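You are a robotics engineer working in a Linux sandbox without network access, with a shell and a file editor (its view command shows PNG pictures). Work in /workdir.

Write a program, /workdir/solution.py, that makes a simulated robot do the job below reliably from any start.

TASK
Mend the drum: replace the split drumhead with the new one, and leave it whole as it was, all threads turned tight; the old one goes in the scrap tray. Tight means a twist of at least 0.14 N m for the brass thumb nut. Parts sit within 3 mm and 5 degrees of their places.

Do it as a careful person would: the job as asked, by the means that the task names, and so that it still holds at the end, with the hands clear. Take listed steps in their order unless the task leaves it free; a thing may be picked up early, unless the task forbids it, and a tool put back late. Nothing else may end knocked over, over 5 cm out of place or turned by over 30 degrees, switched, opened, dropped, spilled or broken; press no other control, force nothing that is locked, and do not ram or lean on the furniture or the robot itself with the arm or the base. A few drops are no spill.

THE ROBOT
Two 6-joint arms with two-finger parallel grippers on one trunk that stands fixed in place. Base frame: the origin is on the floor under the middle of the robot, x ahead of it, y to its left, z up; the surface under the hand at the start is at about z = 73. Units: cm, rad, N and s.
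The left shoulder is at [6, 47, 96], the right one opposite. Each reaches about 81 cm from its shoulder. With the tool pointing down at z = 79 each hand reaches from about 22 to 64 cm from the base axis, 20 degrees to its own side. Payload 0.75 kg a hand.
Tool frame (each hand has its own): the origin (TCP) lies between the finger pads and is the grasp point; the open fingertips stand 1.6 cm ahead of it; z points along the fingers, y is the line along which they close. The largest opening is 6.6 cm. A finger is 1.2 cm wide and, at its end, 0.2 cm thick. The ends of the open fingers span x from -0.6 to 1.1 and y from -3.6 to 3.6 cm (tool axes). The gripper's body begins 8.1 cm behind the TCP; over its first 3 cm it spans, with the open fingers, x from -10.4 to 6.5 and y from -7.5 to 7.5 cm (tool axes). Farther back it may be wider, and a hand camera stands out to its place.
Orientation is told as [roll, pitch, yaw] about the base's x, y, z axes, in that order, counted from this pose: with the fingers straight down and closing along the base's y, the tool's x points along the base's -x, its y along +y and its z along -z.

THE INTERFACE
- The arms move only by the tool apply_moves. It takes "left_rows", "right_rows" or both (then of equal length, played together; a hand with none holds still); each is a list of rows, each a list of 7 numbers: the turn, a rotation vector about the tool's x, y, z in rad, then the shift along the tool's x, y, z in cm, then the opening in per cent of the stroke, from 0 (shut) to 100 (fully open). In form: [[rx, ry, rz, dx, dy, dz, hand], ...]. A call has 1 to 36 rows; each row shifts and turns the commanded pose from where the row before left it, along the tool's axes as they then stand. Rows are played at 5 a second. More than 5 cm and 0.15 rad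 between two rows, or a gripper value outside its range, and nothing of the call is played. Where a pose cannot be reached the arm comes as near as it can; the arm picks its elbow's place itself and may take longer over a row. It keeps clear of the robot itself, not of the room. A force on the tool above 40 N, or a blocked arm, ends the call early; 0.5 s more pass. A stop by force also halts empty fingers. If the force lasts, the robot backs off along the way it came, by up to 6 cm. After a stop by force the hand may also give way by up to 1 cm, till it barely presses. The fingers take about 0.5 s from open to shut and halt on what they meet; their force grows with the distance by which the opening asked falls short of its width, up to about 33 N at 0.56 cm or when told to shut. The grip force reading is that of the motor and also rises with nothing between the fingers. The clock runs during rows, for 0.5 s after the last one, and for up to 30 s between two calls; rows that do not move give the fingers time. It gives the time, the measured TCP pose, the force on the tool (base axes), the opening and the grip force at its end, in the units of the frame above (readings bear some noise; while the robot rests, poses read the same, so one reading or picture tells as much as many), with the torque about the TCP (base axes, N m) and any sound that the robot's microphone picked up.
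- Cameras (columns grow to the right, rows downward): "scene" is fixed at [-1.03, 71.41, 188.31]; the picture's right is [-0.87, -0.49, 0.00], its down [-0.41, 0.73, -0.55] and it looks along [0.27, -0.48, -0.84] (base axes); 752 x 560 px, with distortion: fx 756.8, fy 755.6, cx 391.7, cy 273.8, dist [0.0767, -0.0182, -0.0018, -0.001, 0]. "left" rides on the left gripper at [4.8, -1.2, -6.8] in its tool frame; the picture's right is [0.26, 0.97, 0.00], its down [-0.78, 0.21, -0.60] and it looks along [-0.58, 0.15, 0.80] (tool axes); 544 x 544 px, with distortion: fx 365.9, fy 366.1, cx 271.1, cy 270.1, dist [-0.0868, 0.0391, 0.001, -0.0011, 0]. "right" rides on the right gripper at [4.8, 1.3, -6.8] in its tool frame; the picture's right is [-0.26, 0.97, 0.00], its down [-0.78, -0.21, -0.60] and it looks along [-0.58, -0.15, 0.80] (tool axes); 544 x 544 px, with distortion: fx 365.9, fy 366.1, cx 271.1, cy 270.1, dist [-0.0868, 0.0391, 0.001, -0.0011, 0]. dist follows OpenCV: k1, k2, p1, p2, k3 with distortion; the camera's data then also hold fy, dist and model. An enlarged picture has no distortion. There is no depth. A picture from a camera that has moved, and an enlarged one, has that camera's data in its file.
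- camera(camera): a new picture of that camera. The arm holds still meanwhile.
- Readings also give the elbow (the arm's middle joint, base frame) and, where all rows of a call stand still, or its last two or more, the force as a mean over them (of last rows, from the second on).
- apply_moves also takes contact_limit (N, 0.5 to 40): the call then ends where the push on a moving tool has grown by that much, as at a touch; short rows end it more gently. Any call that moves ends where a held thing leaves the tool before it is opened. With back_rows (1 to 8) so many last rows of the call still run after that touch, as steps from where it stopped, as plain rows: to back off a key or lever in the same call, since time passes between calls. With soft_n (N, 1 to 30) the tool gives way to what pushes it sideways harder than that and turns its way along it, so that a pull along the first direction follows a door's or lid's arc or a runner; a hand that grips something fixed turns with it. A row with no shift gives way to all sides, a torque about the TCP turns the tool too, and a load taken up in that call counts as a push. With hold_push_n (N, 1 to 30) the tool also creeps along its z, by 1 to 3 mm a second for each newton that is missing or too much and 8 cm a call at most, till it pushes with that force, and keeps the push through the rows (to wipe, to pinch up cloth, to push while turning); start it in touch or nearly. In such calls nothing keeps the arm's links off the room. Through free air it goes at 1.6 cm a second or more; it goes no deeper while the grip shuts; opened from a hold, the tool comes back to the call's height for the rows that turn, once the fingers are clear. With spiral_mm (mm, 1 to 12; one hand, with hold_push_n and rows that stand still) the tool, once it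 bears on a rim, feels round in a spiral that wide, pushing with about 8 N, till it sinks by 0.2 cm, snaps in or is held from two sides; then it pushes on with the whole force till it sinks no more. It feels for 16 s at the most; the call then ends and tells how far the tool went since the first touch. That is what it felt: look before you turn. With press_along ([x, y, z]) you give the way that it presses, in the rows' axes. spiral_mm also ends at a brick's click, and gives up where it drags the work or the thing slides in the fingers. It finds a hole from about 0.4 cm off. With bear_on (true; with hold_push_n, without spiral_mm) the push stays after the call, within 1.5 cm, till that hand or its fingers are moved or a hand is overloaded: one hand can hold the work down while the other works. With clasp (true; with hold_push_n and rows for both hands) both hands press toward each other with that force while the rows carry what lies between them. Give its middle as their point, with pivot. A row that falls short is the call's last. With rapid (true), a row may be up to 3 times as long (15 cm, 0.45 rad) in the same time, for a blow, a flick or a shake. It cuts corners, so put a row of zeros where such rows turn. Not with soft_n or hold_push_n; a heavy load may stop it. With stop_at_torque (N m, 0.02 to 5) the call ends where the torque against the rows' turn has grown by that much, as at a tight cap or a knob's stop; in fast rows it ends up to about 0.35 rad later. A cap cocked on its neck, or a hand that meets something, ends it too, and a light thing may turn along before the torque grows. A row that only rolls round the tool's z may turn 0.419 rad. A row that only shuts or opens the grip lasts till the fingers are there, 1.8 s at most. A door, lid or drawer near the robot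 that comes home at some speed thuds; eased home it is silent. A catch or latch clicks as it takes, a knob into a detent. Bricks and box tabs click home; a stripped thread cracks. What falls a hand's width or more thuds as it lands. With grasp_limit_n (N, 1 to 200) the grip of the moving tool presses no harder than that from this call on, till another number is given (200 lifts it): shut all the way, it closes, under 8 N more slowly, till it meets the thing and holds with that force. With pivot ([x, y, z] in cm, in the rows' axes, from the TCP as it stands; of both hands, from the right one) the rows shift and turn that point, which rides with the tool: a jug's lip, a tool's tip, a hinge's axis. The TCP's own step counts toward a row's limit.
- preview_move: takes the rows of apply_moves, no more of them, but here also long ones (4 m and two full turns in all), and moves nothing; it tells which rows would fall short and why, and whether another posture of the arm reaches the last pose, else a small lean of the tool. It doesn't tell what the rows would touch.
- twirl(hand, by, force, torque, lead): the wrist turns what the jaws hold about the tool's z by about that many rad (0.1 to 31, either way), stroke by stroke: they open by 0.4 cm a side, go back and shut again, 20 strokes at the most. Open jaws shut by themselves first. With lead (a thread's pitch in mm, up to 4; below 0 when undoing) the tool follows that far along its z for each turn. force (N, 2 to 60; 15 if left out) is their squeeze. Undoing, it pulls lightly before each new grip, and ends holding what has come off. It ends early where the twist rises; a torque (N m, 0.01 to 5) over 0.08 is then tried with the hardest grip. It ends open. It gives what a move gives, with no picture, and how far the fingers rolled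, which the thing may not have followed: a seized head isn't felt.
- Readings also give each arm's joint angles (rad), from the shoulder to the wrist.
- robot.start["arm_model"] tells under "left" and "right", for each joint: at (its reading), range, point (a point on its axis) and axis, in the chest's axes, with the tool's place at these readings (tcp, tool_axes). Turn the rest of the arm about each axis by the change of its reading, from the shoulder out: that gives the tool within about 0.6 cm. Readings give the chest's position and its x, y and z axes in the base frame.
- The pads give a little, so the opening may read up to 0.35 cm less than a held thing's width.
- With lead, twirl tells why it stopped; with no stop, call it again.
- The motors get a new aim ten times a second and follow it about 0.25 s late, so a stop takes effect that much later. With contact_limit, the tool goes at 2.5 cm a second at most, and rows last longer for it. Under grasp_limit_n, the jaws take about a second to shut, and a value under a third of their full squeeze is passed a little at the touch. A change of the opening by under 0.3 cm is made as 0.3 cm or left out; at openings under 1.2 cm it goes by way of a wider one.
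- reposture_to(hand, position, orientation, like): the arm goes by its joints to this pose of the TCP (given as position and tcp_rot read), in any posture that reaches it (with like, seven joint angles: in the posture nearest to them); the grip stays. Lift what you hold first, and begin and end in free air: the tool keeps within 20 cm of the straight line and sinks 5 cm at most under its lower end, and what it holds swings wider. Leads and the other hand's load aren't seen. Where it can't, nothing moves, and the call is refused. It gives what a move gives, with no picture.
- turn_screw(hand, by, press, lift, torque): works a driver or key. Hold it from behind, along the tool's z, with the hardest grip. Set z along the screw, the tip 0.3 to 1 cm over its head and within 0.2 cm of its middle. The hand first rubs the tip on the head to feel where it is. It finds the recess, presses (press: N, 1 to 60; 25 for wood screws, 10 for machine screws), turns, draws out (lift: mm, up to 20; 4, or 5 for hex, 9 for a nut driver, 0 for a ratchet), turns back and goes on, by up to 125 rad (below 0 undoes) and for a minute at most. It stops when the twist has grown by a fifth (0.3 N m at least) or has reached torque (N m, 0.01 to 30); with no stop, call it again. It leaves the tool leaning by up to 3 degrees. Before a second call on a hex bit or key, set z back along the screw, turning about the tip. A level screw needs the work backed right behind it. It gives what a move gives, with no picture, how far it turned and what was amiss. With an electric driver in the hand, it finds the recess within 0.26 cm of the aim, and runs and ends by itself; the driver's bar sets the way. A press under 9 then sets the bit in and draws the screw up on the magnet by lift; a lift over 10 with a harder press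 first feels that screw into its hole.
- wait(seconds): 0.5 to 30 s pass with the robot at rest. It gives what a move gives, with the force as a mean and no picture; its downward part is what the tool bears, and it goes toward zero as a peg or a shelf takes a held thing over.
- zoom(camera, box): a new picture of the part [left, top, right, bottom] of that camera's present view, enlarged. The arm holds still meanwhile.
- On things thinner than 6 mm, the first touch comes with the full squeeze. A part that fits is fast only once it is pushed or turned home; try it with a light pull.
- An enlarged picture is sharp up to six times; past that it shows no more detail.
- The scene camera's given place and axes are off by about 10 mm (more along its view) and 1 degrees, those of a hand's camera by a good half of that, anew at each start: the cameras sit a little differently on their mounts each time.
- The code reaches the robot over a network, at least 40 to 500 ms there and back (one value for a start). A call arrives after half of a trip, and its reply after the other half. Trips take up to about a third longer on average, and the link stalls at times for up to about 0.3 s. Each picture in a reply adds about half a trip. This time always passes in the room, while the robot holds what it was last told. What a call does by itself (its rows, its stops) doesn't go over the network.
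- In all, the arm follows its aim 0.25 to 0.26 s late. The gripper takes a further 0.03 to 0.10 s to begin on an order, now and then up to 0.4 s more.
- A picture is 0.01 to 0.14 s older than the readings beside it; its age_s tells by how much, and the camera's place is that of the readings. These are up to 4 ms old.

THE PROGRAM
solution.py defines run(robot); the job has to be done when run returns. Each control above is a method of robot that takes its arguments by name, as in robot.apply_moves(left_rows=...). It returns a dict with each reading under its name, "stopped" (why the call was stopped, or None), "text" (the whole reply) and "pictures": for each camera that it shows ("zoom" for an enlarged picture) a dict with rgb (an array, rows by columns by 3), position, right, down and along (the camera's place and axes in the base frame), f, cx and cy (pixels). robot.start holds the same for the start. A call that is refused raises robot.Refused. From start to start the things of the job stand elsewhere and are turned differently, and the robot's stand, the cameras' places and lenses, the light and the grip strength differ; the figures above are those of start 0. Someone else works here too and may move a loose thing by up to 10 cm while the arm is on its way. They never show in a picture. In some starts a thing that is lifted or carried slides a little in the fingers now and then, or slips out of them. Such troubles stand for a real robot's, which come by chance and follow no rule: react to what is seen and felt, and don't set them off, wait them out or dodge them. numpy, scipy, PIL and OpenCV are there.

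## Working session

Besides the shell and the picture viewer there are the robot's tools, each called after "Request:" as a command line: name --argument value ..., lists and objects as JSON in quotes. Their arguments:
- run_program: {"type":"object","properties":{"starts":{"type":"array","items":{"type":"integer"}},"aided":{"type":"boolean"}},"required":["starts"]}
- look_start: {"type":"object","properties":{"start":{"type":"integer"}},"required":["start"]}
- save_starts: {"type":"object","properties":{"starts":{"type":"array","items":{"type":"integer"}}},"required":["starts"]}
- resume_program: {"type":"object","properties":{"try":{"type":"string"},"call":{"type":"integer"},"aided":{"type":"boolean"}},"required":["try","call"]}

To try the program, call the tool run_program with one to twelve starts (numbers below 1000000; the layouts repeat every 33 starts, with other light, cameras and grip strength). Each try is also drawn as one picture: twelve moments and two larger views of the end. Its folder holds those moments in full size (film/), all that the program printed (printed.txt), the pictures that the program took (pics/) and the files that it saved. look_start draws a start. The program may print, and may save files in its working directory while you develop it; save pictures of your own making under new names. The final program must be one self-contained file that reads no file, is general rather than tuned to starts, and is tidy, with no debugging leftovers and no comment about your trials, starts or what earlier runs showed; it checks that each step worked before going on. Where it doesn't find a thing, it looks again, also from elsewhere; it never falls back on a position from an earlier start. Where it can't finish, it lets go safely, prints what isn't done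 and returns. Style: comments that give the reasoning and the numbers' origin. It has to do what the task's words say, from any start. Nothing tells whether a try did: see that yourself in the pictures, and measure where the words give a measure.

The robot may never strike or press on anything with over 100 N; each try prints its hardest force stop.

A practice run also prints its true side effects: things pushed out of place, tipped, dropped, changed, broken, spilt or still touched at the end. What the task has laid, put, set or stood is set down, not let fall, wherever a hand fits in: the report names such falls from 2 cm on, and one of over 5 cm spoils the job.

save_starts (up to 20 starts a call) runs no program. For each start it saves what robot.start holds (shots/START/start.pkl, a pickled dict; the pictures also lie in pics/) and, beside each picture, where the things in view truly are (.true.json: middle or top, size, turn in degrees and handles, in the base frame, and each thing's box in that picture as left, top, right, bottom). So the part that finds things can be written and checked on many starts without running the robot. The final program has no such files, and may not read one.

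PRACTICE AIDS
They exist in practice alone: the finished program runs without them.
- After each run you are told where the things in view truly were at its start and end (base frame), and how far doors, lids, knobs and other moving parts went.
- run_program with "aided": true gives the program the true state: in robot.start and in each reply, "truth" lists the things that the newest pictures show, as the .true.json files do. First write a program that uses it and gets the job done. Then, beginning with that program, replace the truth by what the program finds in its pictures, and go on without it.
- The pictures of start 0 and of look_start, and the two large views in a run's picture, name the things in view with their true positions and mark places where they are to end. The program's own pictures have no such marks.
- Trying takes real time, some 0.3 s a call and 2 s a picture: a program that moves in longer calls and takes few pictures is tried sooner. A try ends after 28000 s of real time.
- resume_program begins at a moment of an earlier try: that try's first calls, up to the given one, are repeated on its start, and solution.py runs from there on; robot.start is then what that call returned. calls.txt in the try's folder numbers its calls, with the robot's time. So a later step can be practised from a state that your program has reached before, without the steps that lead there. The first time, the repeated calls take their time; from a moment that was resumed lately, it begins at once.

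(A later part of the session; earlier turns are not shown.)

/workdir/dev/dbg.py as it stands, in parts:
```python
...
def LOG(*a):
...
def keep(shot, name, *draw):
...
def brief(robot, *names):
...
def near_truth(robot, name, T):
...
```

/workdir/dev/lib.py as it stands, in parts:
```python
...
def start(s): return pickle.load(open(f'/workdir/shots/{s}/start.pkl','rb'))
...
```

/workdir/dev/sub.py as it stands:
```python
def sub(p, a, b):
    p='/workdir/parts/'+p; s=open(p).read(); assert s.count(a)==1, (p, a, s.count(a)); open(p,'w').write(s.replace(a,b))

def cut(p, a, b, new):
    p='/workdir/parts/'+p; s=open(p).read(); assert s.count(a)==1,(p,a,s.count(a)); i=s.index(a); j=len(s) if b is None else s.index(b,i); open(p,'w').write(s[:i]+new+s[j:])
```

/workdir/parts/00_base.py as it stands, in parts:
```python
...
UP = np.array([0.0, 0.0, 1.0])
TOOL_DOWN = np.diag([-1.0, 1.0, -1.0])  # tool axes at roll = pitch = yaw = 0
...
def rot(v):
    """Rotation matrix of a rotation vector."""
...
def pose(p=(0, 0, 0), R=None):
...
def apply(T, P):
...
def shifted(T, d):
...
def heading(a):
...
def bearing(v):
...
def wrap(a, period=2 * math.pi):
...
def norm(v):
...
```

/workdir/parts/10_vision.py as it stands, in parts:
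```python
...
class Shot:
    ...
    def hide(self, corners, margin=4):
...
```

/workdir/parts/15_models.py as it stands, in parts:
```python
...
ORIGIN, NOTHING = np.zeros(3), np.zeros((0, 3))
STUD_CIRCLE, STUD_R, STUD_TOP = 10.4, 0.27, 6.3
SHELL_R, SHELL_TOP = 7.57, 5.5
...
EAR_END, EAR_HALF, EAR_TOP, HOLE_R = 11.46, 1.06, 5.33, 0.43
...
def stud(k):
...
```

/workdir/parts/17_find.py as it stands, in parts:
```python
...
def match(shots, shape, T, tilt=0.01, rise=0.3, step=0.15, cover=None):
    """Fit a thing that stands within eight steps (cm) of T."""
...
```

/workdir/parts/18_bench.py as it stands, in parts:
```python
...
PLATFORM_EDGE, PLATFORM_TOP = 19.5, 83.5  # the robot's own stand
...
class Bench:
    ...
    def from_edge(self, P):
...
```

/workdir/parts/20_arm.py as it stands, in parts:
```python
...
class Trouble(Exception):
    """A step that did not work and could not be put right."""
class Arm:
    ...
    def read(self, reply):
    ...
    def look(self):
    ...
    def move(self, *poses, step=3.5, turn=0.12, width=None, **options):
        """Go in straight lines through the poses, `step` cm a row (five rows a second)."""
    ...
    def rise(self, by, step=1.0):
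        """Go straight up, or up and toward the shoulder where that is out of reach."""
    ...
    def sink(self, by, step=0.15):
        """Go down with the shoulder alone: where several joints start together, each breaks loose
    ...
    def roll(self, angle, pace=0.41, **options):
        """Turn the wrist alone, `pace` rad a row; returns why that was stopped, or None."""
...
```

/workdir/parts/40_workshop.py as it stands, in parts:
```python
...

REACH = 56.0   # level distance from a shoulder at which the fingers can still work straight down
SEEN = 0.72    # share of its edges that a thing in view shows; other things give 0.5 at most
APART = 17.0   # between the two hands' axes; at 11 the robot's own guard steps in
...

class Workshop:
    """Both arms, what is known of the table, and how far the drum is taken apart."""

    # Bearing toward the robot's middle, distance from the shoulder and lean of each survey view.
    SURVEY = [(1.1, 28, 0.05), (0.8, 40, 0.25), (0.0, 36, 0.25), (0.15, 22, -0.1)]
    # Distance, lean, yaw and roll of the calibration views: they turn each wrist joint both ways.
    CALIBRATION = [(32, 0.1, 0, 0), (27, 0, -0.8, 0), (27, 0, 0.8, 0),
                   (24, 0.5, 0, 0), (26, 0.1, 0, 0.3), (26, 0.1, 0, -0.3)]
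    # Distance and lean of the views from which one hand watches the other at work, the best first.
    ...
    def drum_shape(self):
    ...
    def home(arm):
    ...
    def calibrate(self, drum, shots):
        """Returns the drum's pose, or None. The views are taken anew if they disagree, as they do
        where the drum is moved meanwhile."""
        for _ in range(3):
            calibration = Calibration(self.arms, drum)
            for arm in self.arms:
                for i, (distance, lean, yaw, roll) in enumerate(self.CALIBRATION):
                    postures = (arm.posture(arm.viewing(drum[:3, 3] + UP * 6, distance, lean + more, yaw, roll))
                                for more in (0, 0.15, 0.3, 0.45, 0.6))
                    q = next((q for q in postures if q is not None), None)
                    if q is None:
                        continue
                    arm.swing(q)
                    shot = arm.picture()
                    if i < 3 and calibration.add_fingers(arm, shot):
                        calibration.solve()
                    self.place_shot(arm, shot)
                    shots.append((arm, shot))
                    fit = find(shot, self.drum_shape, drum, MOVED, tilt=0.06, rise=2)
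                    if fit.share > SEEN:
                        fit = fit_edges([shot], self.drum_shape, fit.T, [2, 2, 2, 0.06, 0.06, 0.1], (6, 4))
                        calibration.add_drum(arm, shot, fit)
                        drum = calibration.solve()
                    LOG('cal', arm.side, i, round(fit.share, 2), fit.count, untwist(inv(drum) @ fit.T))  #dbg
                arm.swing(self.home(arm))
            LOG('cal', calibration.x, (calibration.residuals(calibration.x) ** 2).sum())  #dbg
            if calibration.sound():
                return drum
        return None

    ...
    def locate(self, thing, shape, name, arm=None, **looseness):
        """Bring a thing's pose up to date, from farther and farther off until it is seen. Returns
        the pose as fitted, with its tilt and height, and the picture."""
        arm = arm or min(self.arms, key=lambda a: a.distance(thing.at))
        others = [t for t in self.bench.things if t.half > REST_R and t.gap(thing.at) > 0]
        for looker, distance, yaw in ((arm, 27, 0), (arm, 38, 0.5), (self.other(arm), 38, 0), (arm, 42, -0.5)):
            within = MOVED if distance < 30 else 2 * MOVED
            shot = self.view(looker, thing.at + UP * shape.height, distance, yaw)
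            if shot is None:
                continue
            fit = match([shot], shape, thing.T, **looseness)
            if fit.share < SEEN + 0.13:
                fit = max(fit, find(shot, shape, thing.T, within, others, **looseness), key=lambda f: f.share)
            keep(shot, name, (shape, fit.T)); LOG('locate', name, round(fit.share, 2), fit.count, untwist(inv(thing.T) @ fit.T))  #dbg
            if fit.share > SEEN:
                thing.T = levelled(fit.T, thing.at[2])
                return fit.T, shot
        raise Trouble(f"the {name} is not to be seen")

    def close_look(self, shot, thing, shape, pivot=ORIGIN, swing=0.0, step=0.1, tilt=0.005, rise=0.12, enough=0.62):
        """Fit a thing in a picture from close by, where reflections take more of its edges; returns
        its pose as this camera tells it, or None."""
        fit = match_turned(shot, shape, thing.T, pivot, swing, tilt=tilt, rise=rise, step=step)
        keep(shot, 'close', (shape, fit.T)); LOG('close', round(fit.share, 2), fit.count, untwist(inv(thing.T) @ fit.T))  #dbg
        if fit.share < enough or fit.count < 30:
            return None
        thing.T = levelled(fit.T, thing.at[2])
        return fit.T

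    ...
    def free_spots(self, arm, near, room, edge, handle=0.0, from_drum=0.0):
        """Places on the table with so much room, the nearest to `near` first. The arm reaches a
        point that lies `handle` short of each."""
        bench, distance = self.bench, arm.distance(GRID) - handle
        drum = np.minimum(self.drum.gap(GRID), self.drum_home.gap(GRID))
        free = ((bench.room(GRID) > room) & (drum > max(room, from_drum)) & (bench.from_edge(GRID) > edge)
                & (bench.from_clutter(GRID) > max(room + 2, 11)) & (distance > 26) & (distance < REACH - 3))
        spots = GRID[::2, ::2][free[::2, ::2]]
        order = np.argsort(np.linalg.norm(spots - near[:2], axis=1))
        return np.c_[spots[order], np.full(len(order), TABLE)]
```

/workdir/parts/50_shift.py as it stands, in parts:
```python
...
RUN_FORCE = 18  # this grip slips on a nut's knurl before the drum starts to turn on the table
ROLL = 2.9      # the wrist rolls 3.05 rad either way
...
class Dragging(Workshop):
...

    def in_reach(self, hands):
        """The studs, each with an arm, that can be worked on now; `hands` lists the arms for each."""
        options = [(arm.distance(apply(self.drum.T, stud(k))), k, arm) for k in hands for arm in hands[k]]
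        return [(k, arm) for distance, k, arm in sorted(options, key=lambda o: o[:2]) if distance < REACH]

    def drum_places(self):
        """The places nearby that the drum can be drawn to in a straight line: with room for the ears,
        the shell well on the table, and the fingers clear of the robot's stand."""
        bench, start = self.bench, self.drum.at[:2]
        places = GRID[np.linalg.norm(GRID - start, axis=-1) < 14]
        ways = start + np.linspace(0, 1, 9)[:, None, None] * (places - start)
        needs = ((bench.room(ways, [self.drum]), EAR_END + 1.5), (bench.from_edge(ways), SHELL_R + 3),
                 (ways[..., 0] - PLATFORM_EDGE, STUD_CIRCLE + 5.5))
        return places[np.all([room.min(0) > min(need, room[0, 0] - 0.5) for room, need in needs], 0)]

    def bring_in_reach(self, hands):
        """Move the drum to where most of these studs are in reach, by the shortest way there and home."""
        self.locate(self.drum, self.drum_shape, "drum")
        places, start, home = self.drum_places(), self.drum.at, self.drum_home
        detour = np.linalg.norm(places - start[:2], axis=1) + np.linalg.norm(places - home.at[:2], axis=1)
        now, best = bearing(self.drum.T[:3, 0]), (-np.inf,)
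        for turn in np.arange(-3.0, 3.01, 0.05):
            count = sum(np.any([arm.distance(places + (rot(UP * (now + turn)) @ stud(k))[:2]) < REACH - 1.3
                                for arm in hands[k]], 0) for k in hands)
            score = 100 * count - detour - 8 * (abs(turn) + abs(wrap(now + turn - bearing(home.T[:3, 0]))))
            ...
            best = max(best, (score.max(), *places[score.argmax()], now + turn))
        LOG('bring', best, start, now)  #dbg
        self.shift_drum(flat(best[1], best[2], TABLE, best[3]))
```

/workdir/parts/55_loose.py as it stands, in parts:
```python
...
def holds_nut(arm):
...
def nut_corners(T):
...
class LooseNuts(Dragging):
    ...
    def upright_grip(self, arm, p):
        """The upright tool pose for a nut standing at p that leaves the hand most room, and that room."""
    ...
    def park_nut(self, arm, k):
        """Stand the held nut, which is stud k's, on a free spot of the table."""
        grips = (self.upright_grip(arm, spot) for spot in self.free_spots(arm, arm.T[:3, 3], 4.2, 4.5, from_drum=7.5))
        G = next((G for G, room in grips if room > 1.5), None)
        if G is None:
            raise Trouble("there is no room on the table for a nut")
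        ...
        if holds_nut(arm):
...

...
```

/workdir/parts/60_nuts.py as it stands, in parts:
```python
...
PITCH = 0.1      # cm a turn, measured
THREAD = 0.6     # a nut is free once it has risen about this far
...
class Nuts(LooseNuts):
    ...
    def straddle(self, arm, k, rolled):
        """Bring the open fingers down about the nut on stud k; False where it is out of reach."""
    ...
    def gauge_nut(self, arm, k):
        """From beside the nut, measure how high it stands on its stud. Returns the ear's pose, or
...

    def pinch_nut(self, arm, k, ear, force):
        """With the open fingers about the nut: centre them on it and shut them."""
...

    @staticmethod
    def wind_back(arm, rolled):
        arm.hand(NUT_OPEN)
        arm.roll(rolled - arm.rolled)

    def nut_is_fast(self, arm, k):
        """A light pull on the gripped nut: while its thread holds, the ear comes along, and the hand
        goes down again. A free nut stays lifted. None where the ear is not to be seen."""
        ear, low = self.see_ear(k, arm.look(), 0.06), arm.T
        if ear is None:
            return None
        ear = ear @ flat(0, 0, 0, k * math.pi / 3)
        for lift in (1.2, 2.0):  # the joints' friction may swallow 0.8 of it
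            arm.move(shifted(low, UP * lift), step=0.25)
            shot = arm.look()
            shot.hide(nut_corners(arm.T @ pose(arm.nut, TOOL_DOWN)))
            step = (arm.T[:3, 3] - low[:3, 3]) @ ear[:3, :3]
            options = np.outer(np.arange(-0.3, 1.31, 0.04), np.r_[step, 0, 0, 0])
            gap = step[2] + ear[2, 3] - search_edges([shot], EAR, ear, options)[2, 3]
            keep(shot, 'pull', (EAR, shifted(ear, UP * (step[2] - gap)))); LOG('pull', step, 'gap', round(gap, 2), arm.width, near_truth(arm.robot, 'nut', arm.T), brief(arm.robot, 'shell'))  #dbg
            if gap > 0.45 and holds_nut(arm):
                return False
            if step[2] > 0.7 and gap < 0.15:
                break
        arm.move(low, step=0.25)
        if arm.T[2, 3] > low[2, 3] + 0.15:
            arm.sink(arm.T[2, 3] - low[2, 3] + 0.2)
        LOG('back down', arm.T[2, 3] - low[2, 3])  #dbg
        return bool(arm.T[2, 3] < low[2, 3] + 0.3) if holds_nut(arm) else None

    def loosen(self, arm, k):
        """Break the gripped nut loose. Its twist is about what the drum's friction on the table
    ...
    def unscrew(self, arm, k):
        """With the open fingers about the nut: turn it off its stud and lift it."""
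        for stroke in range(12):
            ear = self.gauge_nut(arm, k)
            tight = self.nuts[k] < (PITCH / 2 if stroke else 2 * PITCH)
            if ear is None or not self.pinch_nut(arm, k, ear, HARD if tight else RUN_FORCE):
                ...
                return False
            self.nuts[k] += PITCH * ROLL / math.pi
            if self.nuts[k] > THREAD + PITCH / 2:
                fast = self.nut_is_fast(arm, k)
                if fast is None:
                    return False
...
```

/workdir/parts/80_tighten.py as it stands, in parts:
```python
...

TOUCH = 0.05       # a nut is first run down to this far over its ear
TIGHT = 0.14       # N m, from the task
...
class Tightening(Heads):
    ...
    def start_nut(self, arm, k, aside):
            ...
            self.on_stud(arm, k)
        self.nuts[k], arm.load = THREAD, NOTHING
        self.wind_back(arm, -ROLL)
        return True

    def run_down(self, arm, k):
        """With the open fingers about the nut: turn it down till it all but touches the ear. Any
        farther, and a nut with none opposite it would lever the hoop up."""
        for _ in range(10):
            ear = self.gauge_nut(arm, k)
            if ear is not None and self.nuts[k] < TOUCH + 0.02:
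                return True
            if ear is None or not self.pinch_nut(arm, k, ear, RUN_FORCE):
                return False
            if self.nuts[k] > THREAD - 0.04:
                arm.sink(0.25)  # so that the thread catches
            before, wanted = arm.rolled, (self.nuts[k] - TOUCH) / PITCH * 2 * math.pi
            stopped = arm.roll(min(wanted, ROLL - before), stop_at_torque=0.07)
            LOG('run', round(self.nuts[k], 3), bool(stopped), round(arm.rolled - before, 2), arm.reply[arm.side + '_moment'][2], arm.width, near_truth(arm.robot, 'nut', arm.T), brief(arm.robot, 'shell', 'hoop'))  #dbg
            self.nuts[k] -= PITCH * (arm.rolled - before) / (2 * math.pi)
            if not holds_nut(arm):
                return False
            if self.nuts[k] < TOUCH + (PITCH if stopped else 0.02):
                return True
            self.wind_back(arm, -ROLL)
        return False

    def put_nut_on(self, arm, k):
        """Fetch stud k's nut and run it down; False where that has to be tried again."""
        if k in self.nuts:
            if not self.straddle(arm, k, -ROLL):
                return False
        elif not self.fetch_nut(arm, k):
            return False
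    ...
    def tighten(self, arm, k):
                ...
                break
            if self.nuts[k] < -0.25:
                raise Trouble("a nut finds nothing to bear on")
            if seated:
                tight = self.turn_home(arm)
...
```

View /tmp/m.png

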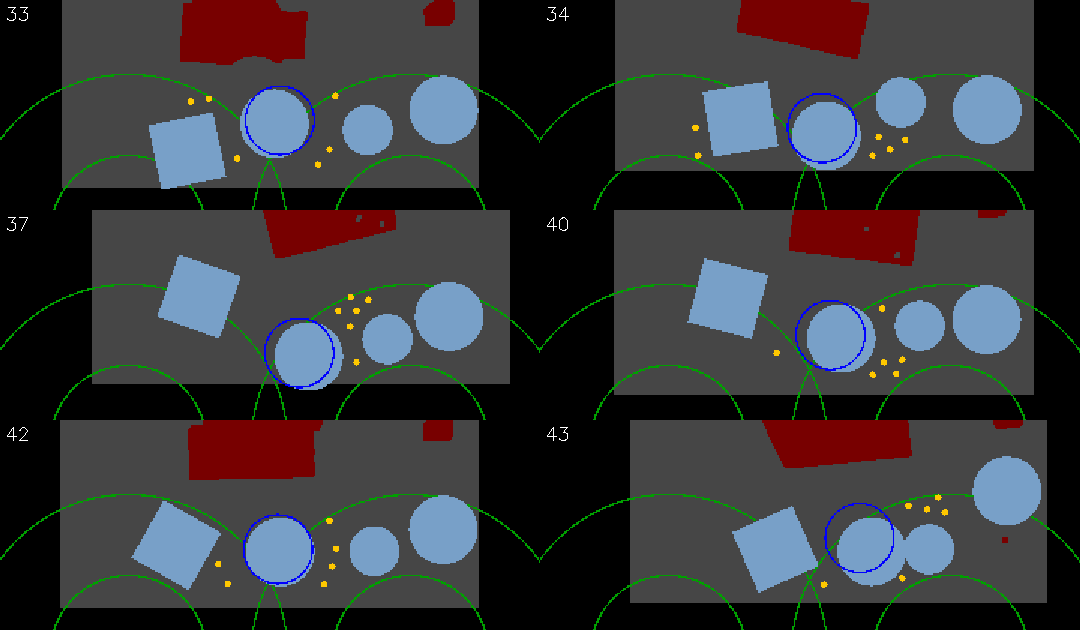

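```bash
cd /workdir && grep -h "####\|^bring\|^shift\|   nut \|break" runs/057_start41/log.txt | sed 's/in tool \[[^]]*\]//' | cut -c1-140 | awk '/   nut/{c++; if(c%3) next} {print}' | tail -42; grep -n "def make_room" -A32 parts/75_heads.py
```

```text
#### nut on 5 right 1132.7
   nut 5 0.89 109 lift 0.398  [44.6, -23.5, 79.9] y-144.0 t0  [34.3, -22.3, 76.2] y-37.0 t0
   nut 5 0.94 108 lift 0.125  [44.5, -23.2, 79.6] y-58.0 t0  [34.1, -22.1, 76.2] y-36.0 t0
#### nut on 1 right 1278.9
   nut 1 0.95 108 lift 0.4  [30.9, -14.1, 79.9] y-158.0 t0  [34.3, -24.0, 76.2] y-41.0 t0
   nut 1 0.93 109 lift 0.121  [30.4, -14.0, 79.6] y-67.0 t0  [34.0, -23.8, 76.2] y-40.0 t0
#### nut on 4 right 1405.5
   nut 4 0.94 109 lift 0.424  [37.4, -33.6, 79.9] y100.0 t0  [33.9, -23.8, 76.2] y-40.0 t0
   nut 4 0.92 106 lift 0.103  [37.4, -33.5, 79.7] y-178.0 t0  [33.9, -23.7, 76.2] y-41.0 t0
#### nut on 2 right 1512.4
   nut 2 0.96 109 lift 0.412  [22.7, -21.5, 79.9] y-32.0 t0  [32.8, -23.7, 76.2] y-43.0 t0
   nut 2 0.98 103 lift 0.131  [21.9, -21.2, 79.6] y60.0 t0  [32.0, -23.7, 76.2] y-44.0 t0
#### nut on 3 right 1616.8
   nut 3 0.97 109 lift 0.409  [22.8, -30.4, 79.9] y166.0 t0  [30.7, -23.7, 76.2] y-50.0 t0
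   nut 3 0.94 109 lift 0.187  [22.1, -30.4, 79.6] y-105.0 t0  [30.2, -24.0, 76.2] y-52.0 t0
######## tighten the nuts 1788.9
#### tighten 0 right 1789.9
   nut 0 0.92 106 lift -0.008  [37.9, -17.9, 79.5] y25.0 t0  [29.6, -24.3, 76.2] y-52.0 t0
#### tighten 1 right 1824.2
#### tighten 1 right 1859.2
   nut 1 0.95 108 lift 0.023  [28.9, -14.3, 79.5] y-97.0 t0  [28.2, -24.7, 76.2] y-64.0 t0
#### tighten 1 right 1888.3
#### tighten 5 right 1920.3
   nut 5 0.86 108 lift 0.037  [36.2, -33.7, 79.5] y-5.0 t0  [28.7, -26.5, 76.2] y-74.0 t0
#### tighten 2 right 1950.0
   nut 2 0.94 108 lift -0.001  [22.2, -18.4, 79.5] y-29.0 t0  [29.1, -26.1, 76.2] y-78.0 t0
#### tighten 2 right 1983.1
#### tighten 3 right 2015.4
   nut 3 0.68 108 lift -0.05  [18.6, -28.2, 79.5] y116.0 t0  [28.9, -27.0, 76.2] y-84.0 t0
#### tighten 3 right 2037.0
#### tighten 3 right 2049.8
#### tighten 3 right 2062.7
   nut 3 0.72 109 lift 0.364  [18.6, -28.2, 79.5] y116.0 t0  [28.9, -27.0, 76.2] y-84.0 t0
#### tighten 3 right 2088.9
#### tighten 3 right 2109.9
#### tighten 3 right 2135.9
   nut 3 0.44 109 lift -0.121  [18.6, -28.2, 79.5] y116.0 t0  [28.9, -27.0, 76.2] y-84.0 t0
#### tighten 3 right 2148.4
#### tighten 3 right 2174.5
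#### tighten 3 right 2196.0
   nut 3 0.81 109 lift 0.331  [18.6, -28.2, 79.5] y116.0 t0  [28.9, -27.0, 76.2] y-84.0 t0
#### tighten 3 right 2222.0
124:    def make_room(self):
125-        """While the hoop still gives a handle on the drum: turn it, and shift it if need be, so
126-        that a hand has a way in between two studs for each head. The hand that lays the hoop aside
127-        needs reach to spare, as the drum creeps meanwhile."""
128-        def roomy(T, least):
129-            self.drum.T = T
130-            return (any(arm.distance((T @ grip)[:3, 3]) < REACH - 1.5 and self.hoop_place(arm, grip) is not None
131-                        for arm, grip in self.hoop_grips(T))
132-                    and all(self.plan_carry(source, least) for source in (self.new_head, self.drum)))
133-
134-        self.drum.top = HOOP_TOP
135-        for _ in range(3):
136-            self.locate(self.drum, self.drum_shape, "drum")
137-            now, places = self.drum.T, self.drum_places()
138-            if roomy(now, 0.6):
139-                return
140-            shifts = [p - now[:2, 3] for p in places if not (p % 3).any()]
141-            moves = sorted([(0, 0, turn) for turn in (-0.5, -0.25, 0.25, 0.5)]
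142-                           + [(*d, turn) for d in shifts for turn in (-0.35, 0, 0.35)],
143-                           key=lambda m: norm(m[:2]) + 8 * abs(m[2]))
144-            goals = (shifted(now @ flat(0, 0, 0, turn), [x, y, 0]) for x, y, turn in moves[:90] if norm((x, y, 8 * turn)) > 1.9)
145-            goal = next((T for T in goals if roomy(T, 0.9)), None)
146-            self.drum.T = now
147-            LOG('make room', None if goal is None else untwist(inv(now) @ goal))  #dbg
148-            if goal is None:
149-                return
150-            self.shift_drum(goal)
151-
152-    def grip_edge(self, arm, thing, shape, frame, way, force):
153-        """Close on a head's edge. Returns the frame as seen from close by, or None where the head
154-        was not there."""
155-        yaw = bearing(frame[:3, 0])
156-        self.go(arm, arm.through([frame @ T for T in way]), EDGE_OPEN)
```

```bash
cd /workdir && cp -r parts /tmp/parts_bak6 && cat > /tmp/e1.py <<'EOF'
exec(open('/workdir/dev/sub.py').read())
# 5 thresholds
sub('40_workshop.py', "SEEN = 0.72    # share", "SEEN = 0.66    # share")
sub('40_workshop.py', "rise=0.12, enough=0.62):", "rise=0.12, enough=0.55):")
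sub('40_workshop.py', "if fit.share < SEEN + 0.13:", "if fit.share < 0.85:")
sub('40_workshop.py', "                    if fit.share > SEEN:\n                        fit = fit_edges", "                    if fit.share > SEEN + 0.06:\n                        fit = fit_edges")
# 3 near limit
cut('50_shift.py', "    def in_reach(self, hands):", "    def drum_places(self):", '''    @staticmethod
    def workable(arm, P, margin=0.0):
        """Whether the arm can work straight down at these points, clear of the robot's stand."""
        distance = arm.distance(P)
        return np.minimum(np.minimum(distance - NEAREST, REACH - distance), P[..., 0] - PLATFORM_EDGE - 4) > margin

    def in_reach(self, hands):
        """The studs, each with an arm, that can be worked on now, the nearest first; `hands` lists
        the arms for each. None, where the drum has crept to the table's edge."""
        if self.bench.from_edge(self.drum.at) < SHELL_R + 1:
            return []
        studs = {k: apply(self.drum.T, stud(k)) for k in hands}
        options = [(k, arm) for k in hands for arm in hands[k] if self.workable(arm, studs[k])]
        return sorted(options, key=lambda option: option[1].distance(studs[option[0]]))

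''')
cut('50_shift.py', "        detour = np.linalg.norm(places - start[:2]", "        LOG('bring'", '''        there, back = (np.linalg.norm(places - p[:2], axis=1) for p in (start, home.at))
        safe = self.bench.from_edge(places) > SHELL_R + 2
        now, best = bearing(self.drum.T[:3, 0]), (-np.inf,)
        for turn in np.arange(-3.0, 3.01, 0.05):
            count = sum(np.any([self.workable(arm, places + (rot(UP * (now + turn)) @ stud(k))[:2], 1.3)
                                for arm in hands[k]], 0) for k in hands)
            turns = abs(turn) + abs(wrap(now + turn - bearing(home.T[:3, 0])))
            score = 100 * count * safe - there - 1.2 * back - 8 * turns
            score[there + 8 * abs(turn) < 2] = -np.inf  # too small to be made
            best = max(best, (score.max(), *places[score.argmax()], now + turn))
''')
sub('40_workshop.py', "REACH = 56.0   # level distance from a shoulder at which the fingers can still work straight down\n",
 "NEAREST, REACH = 26.0, 56.0  # level distances from a shoulder between which the fingers work straight down\n")
sub('40_workshop.py', "(distance > 26) &", "(distance > NEAREST) &")
# 2 parking
sub('55_loose.py', '''        """Stand the held nut, which is stud k's, on a free spot of the table."""
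        grips = (self.upright_grip(arm, spot) for spot in self.free_spots(arm, arm.T[:3, 3], 4.2, 4.5, from_drum=7.5))
''', '''        """Stand the held nut, which is stud k's, at this arm's end of the table, out of the work's way."""
        end = np.array([self.bench.near + 12, (self.bench.left if arm.sign > 0 else self.bench.right) - 14 * arm.sign])
        grips = (self.upright_grip(arm, spot) for spot in self.free_spots(arm, end, 4.2, 8.5, from_drum=9))
''')
# 4 pull test
cut('60_nuts.py', "    def nut_is_fast(self, arm, k):", "    def loosen(self, arm, k):", '''    def nut_is_fast(self, arm, k):
        """A light pull on the gripped nut: while its thread holds, the drum tips about its far edge,
        and the hand goes down again. A free nut stays lifted. None where something else is seen."""
        drum, low = self.close_look(arm.look(), self.drum, self.drum_shape, stud(k), 0.17, 0.06), arm.T
        if drum is None:
            return None
        shape, ear = drum_shape({j: self.nuts[j] for j in self.nuts if j != k}, True, True), stud(k) + UP * EAR_TOP
        for lift in (1.2, 0.6, 0.6):  # the joints' friction may swallow 0.8 of the first
            arm.rise(lift, 0.25)
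            shot, step = arm.look(), arm.T[:3, 3] - low[:3, 3]
            shot.hide(nut_corners(arm.T @ pose(arm.nut, TOOL_DOWN)))
            tip = rot(heading(k * math.pi / 3 - math.pi / 2) * step[2] / (STUD_CIRCLE + SHELL_R))
            standing, tipped = (match([shot], shape, T, rise=0.12, step=0.1).share
                                for T in (drum, shifted(drum @ pose(ear, tip) @ pose(-ear), step)))
            keep(shot, 'pull', (shape, drum)); LOG('pull', step, 'shares', round(standing, 2), round(tipped, 2), arm.width, near_truth(arm.robot, 'nut', arm.T), brief(arm.robot, 'shell'))  #dbg
            if step[2] > 0.55 and standing > max(tipped + 0.08, 0.55) and holds_nut(arm):
                return False
            if step[2] > 0.55 and tipped > standing + 0.08 or step[2] > 1.6:
                break
        arm.move(low, step=0.25)
        if arm.T[2, 3] > low[2, 3] + 0.15:
            arm.sink(arm.T[2, 3] - low[2, 3] + 0.2)
        LOG('back down', arm.T[2, 3] - low[2, 3])  #dbg
        return True if holds_nut(arm) and arm.T[2, 3] < low[2, 3] + 0.3 else None

''')
sub('60_nuts.py', '''        for stroke in range(12):
            ear = self.gauge_nut(arm, k)
''', '''        counted = self.nuts[k]  # how high the turns alone have brought it
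        for stroke in range(12):
            ear = self.gauge_nut(arm, k)
''')
sub('60_nuts.py', '''            self.nuts[k] += PITCH * ROLL / math.pi
            if self.nuts[k] > THREAD + PITCH / 2:
''', '''            self.nuts[k] += PITCH * ROLL / math.pi
            counted += PITCH * ROLL / math.pi
            if counted > THREAD + PITCH and self.nuts[k] > THREAD - PITCH / 2:
''')
sub('60_nuts.py', "counted = self.nuts[k]  #", "counted = max(self.nuts[k], 0.0)  #")
# 1 gauge from both sides
sub('80_tighten.py', "TOUCH = 0.05 ", "TOUCH = 0.07 ")
sub('80_tighten.py', '''        self.nuts[k], arm.load = THREAD, NOTHING
        self.wind_back(arm, -ROLL)
        return True
''', '''        self.nuts[k], arm.load = THREAD, NOTHING
        return True

    def gauge_round(self, arm, k):
        """Wind the wrist back, and gauge the nut on the way from two opposite sides: the hoop now
        has play on the studs, and one view takes a nut that stands off its hole for higher or lower."""
        lifts = []
        for rolled in (math.pi - ROLL, -ROLL):
            self.wind_back(arm, rolled)
            ear = self.gauge_nut(arm, k)
            if ear is None:
                return None
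            lifts.append(self.nuts[k])
        self.nuts[k] = np.mean(lifts)
        return ear
''')
cut('80_tighten.py', "        for _ in range(10):\n            ear = self.gauge_nut(arm, k)", "    def put_nut_on(self, arm, k):", '''        for _ in range(10):
            counted = self.nuts[k]  #dbg
            ear = self.gauge_round(arm, k)
            if ear is not None and self.nuts[k] < TOUCH + 0.02:
                return True
            if ear is None or not self.pinch_nut(arm, k, ear, RUN_FORCE):
                return False
            if self.nuts[k] > THREAD - 0.04:
                arm.sink(0.25)  # so that the thread catches
            before, wanted = arm.rolled, (self.nuts[k] - TOUCH) / PITCH * 2 * math.pi
            stopped = arm.roll(min(wanted, ROLL - before), stop_at_torque=0.07)
            LOG('run', round(counted, 3), round(self.nuts[k], 3), bool(stopped), round(arm.rolled - before, 2), arm.reply[arm.side + '_moment'][2], arm.width, near_truth(arm.robot, 'nut', arm.T), brief(arm.robot, 'shell', 'hoop'))  #dbg
            self.nuts[k] -= PITCH * (arm.rolled - before) / (2 * math.pi)
            if not holds_nut(arm):
                return False
            if self.nuts[k] < TOUCH + (PITCH if stopped else 0.02):
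                return True
        return False

''')
sub('80_tighten.py', "            if not self.straddle(arm, k, -ROLL):\n                return False\n        elif", "            if not self.straddle(arm, k, math.pi - ROLL):\n                return False\n        elif")
sub('80_tighten.py', '''            if self.nuts[k] < -0.25:
                raise Trouble("a nut finds nothing to bear on")
''', '')
EOF
python3 /tmp/e1.py && grep -n "SEEN" parts/*.py | cut -c1-170; grep -n "close_look(" parts/*.py | cut -c1-170
```

```text
parts/40_workshop.py:6:SEEN = 0.66    # share of its edges that a thing in view shows; other things give 0.5 at most
parts/40_workshop.py:104:                    if fit.share > SEEN + 0.06:
parts/40_workshop.py:173:            if fit.share > SEEN:
parts/70_hoop.py:98:        return (inv(hoop.T) @ arm.T if hoop.share > SEEN else None,
parts/70_hoop.py:176:        return levelled(fit.T, fit.T[2, 3]) if fit.share > SEEN - 0.1 else None
parts/40_workshop.py:178:    def close_look(self, shot, thing, shape, pivot=ORIGIN, swing=0.0, step=0.1, tilt=0.005, rise=0.12, enough=0.55):
parts/50_shift.py:42:        T = self.close_look(arm.look(), thing, shape, **looseness)
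parts/55_loose.py:118:            if self.close_look(arm.look(), nut, NUT, enough=0.75) is not None:
parts/55_loose.py:129:        if self.close_look(arm.look(), nut, NUT, enough=0.75) is not None:
parts/55_loose.py:134:            T = self.close_look(arm.look(), nut, NUT, step=0.06, rise=0.15)
parts/60_nuts.py:14:        T = self.close_look(shot, self.drum, self.drum_shape, stud(k), swing, step)
parts/60_nuts.py:79:        drum, low = self.close_look(arm.look(), self.drum, self.drum_shape, stud(k), 0.17, 0.06), arm.T
parts/75_heads.py:158:        T = self.close_look(arm.look(), thing, shape, step=0.15, tilt=0.015, rise=0.5)
```

```bash
cd /workdir && cat > /tmp/e2.py <<'EOF'
exec(open('/workdir/dev/sub.py').read())
cut('40_workshop.py', "NEAREST, REACH =", "class Workshop:", '''NEAREST, REACH = 26.0, 56.0  # level distances from a shoulder between which the fingers work straight down
APART = 17.0                 # between the two hands' axes; at 11 the robot's own guard steps in
MOVED = 13.0                 # how far from its last place a loose thing is looked for
# The share of its edges that a thing has to show: to be measured by, to be found anew, and to be
# known again where it just was. Most show 0.9; other things than the one sought give 0.5 at most.
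CLEAR, SEEN, GLIMPSED = 0.72, 0.66, 0.55


''')
sub('40_workshop.py', "if fit.share > SEEN + 0.06:", "if fit.share > CLEAR:")
sub('40_workshop.py', "def close_look(self, shot, thing, shape, pivot=ORIGIN, swing=0.0, step=0.1, tilt=0.005, rise=0.12, enough=0.55):",
    "def close_look(self, shot, thing, shape, pivot=ORIGIN, swing=0.0, step=0.1, tilt=0.005, rise=0.12,\n                   enough=GLIMPSED):")
sub('70_hoop.py', "hoop.share > SEEN else", "hoop.share > CLEAR else")
sub('70_hoop.py', "fit.share > SEEN - 0.1 else", "fit.share > SEEN else")
EOF
python3 /tmp/e2.py && sed -i 's/fit.share > SEEN else None$/fit.share > GLIMPSED + 0.05 else None/' parts/70_hoop.py && tail -2 parts/70_hoop.py && python3 dev/build.py dev/none.py && python3 dev/lint.py
```

```text
        LOG('drum in', round(fit.share, 2), untwist(inv(self.drum.T) @ fit.T))  #dbg
        return levelled(fit.T, fit.T[2, 3]) if fit.share > GLIMPSED + 0.05 else None
undefined set()
unused {'run', 'restore'}
unknown attrs set()
long lines [1097, 1206, 1217, 1467, 1587, 1730, 1760, 1948, 1964, 2008, 2073, 2075, 2171, 2207, 2211, 2310, 2383, 2419, 2429, 2494, 2668, 2692]
```

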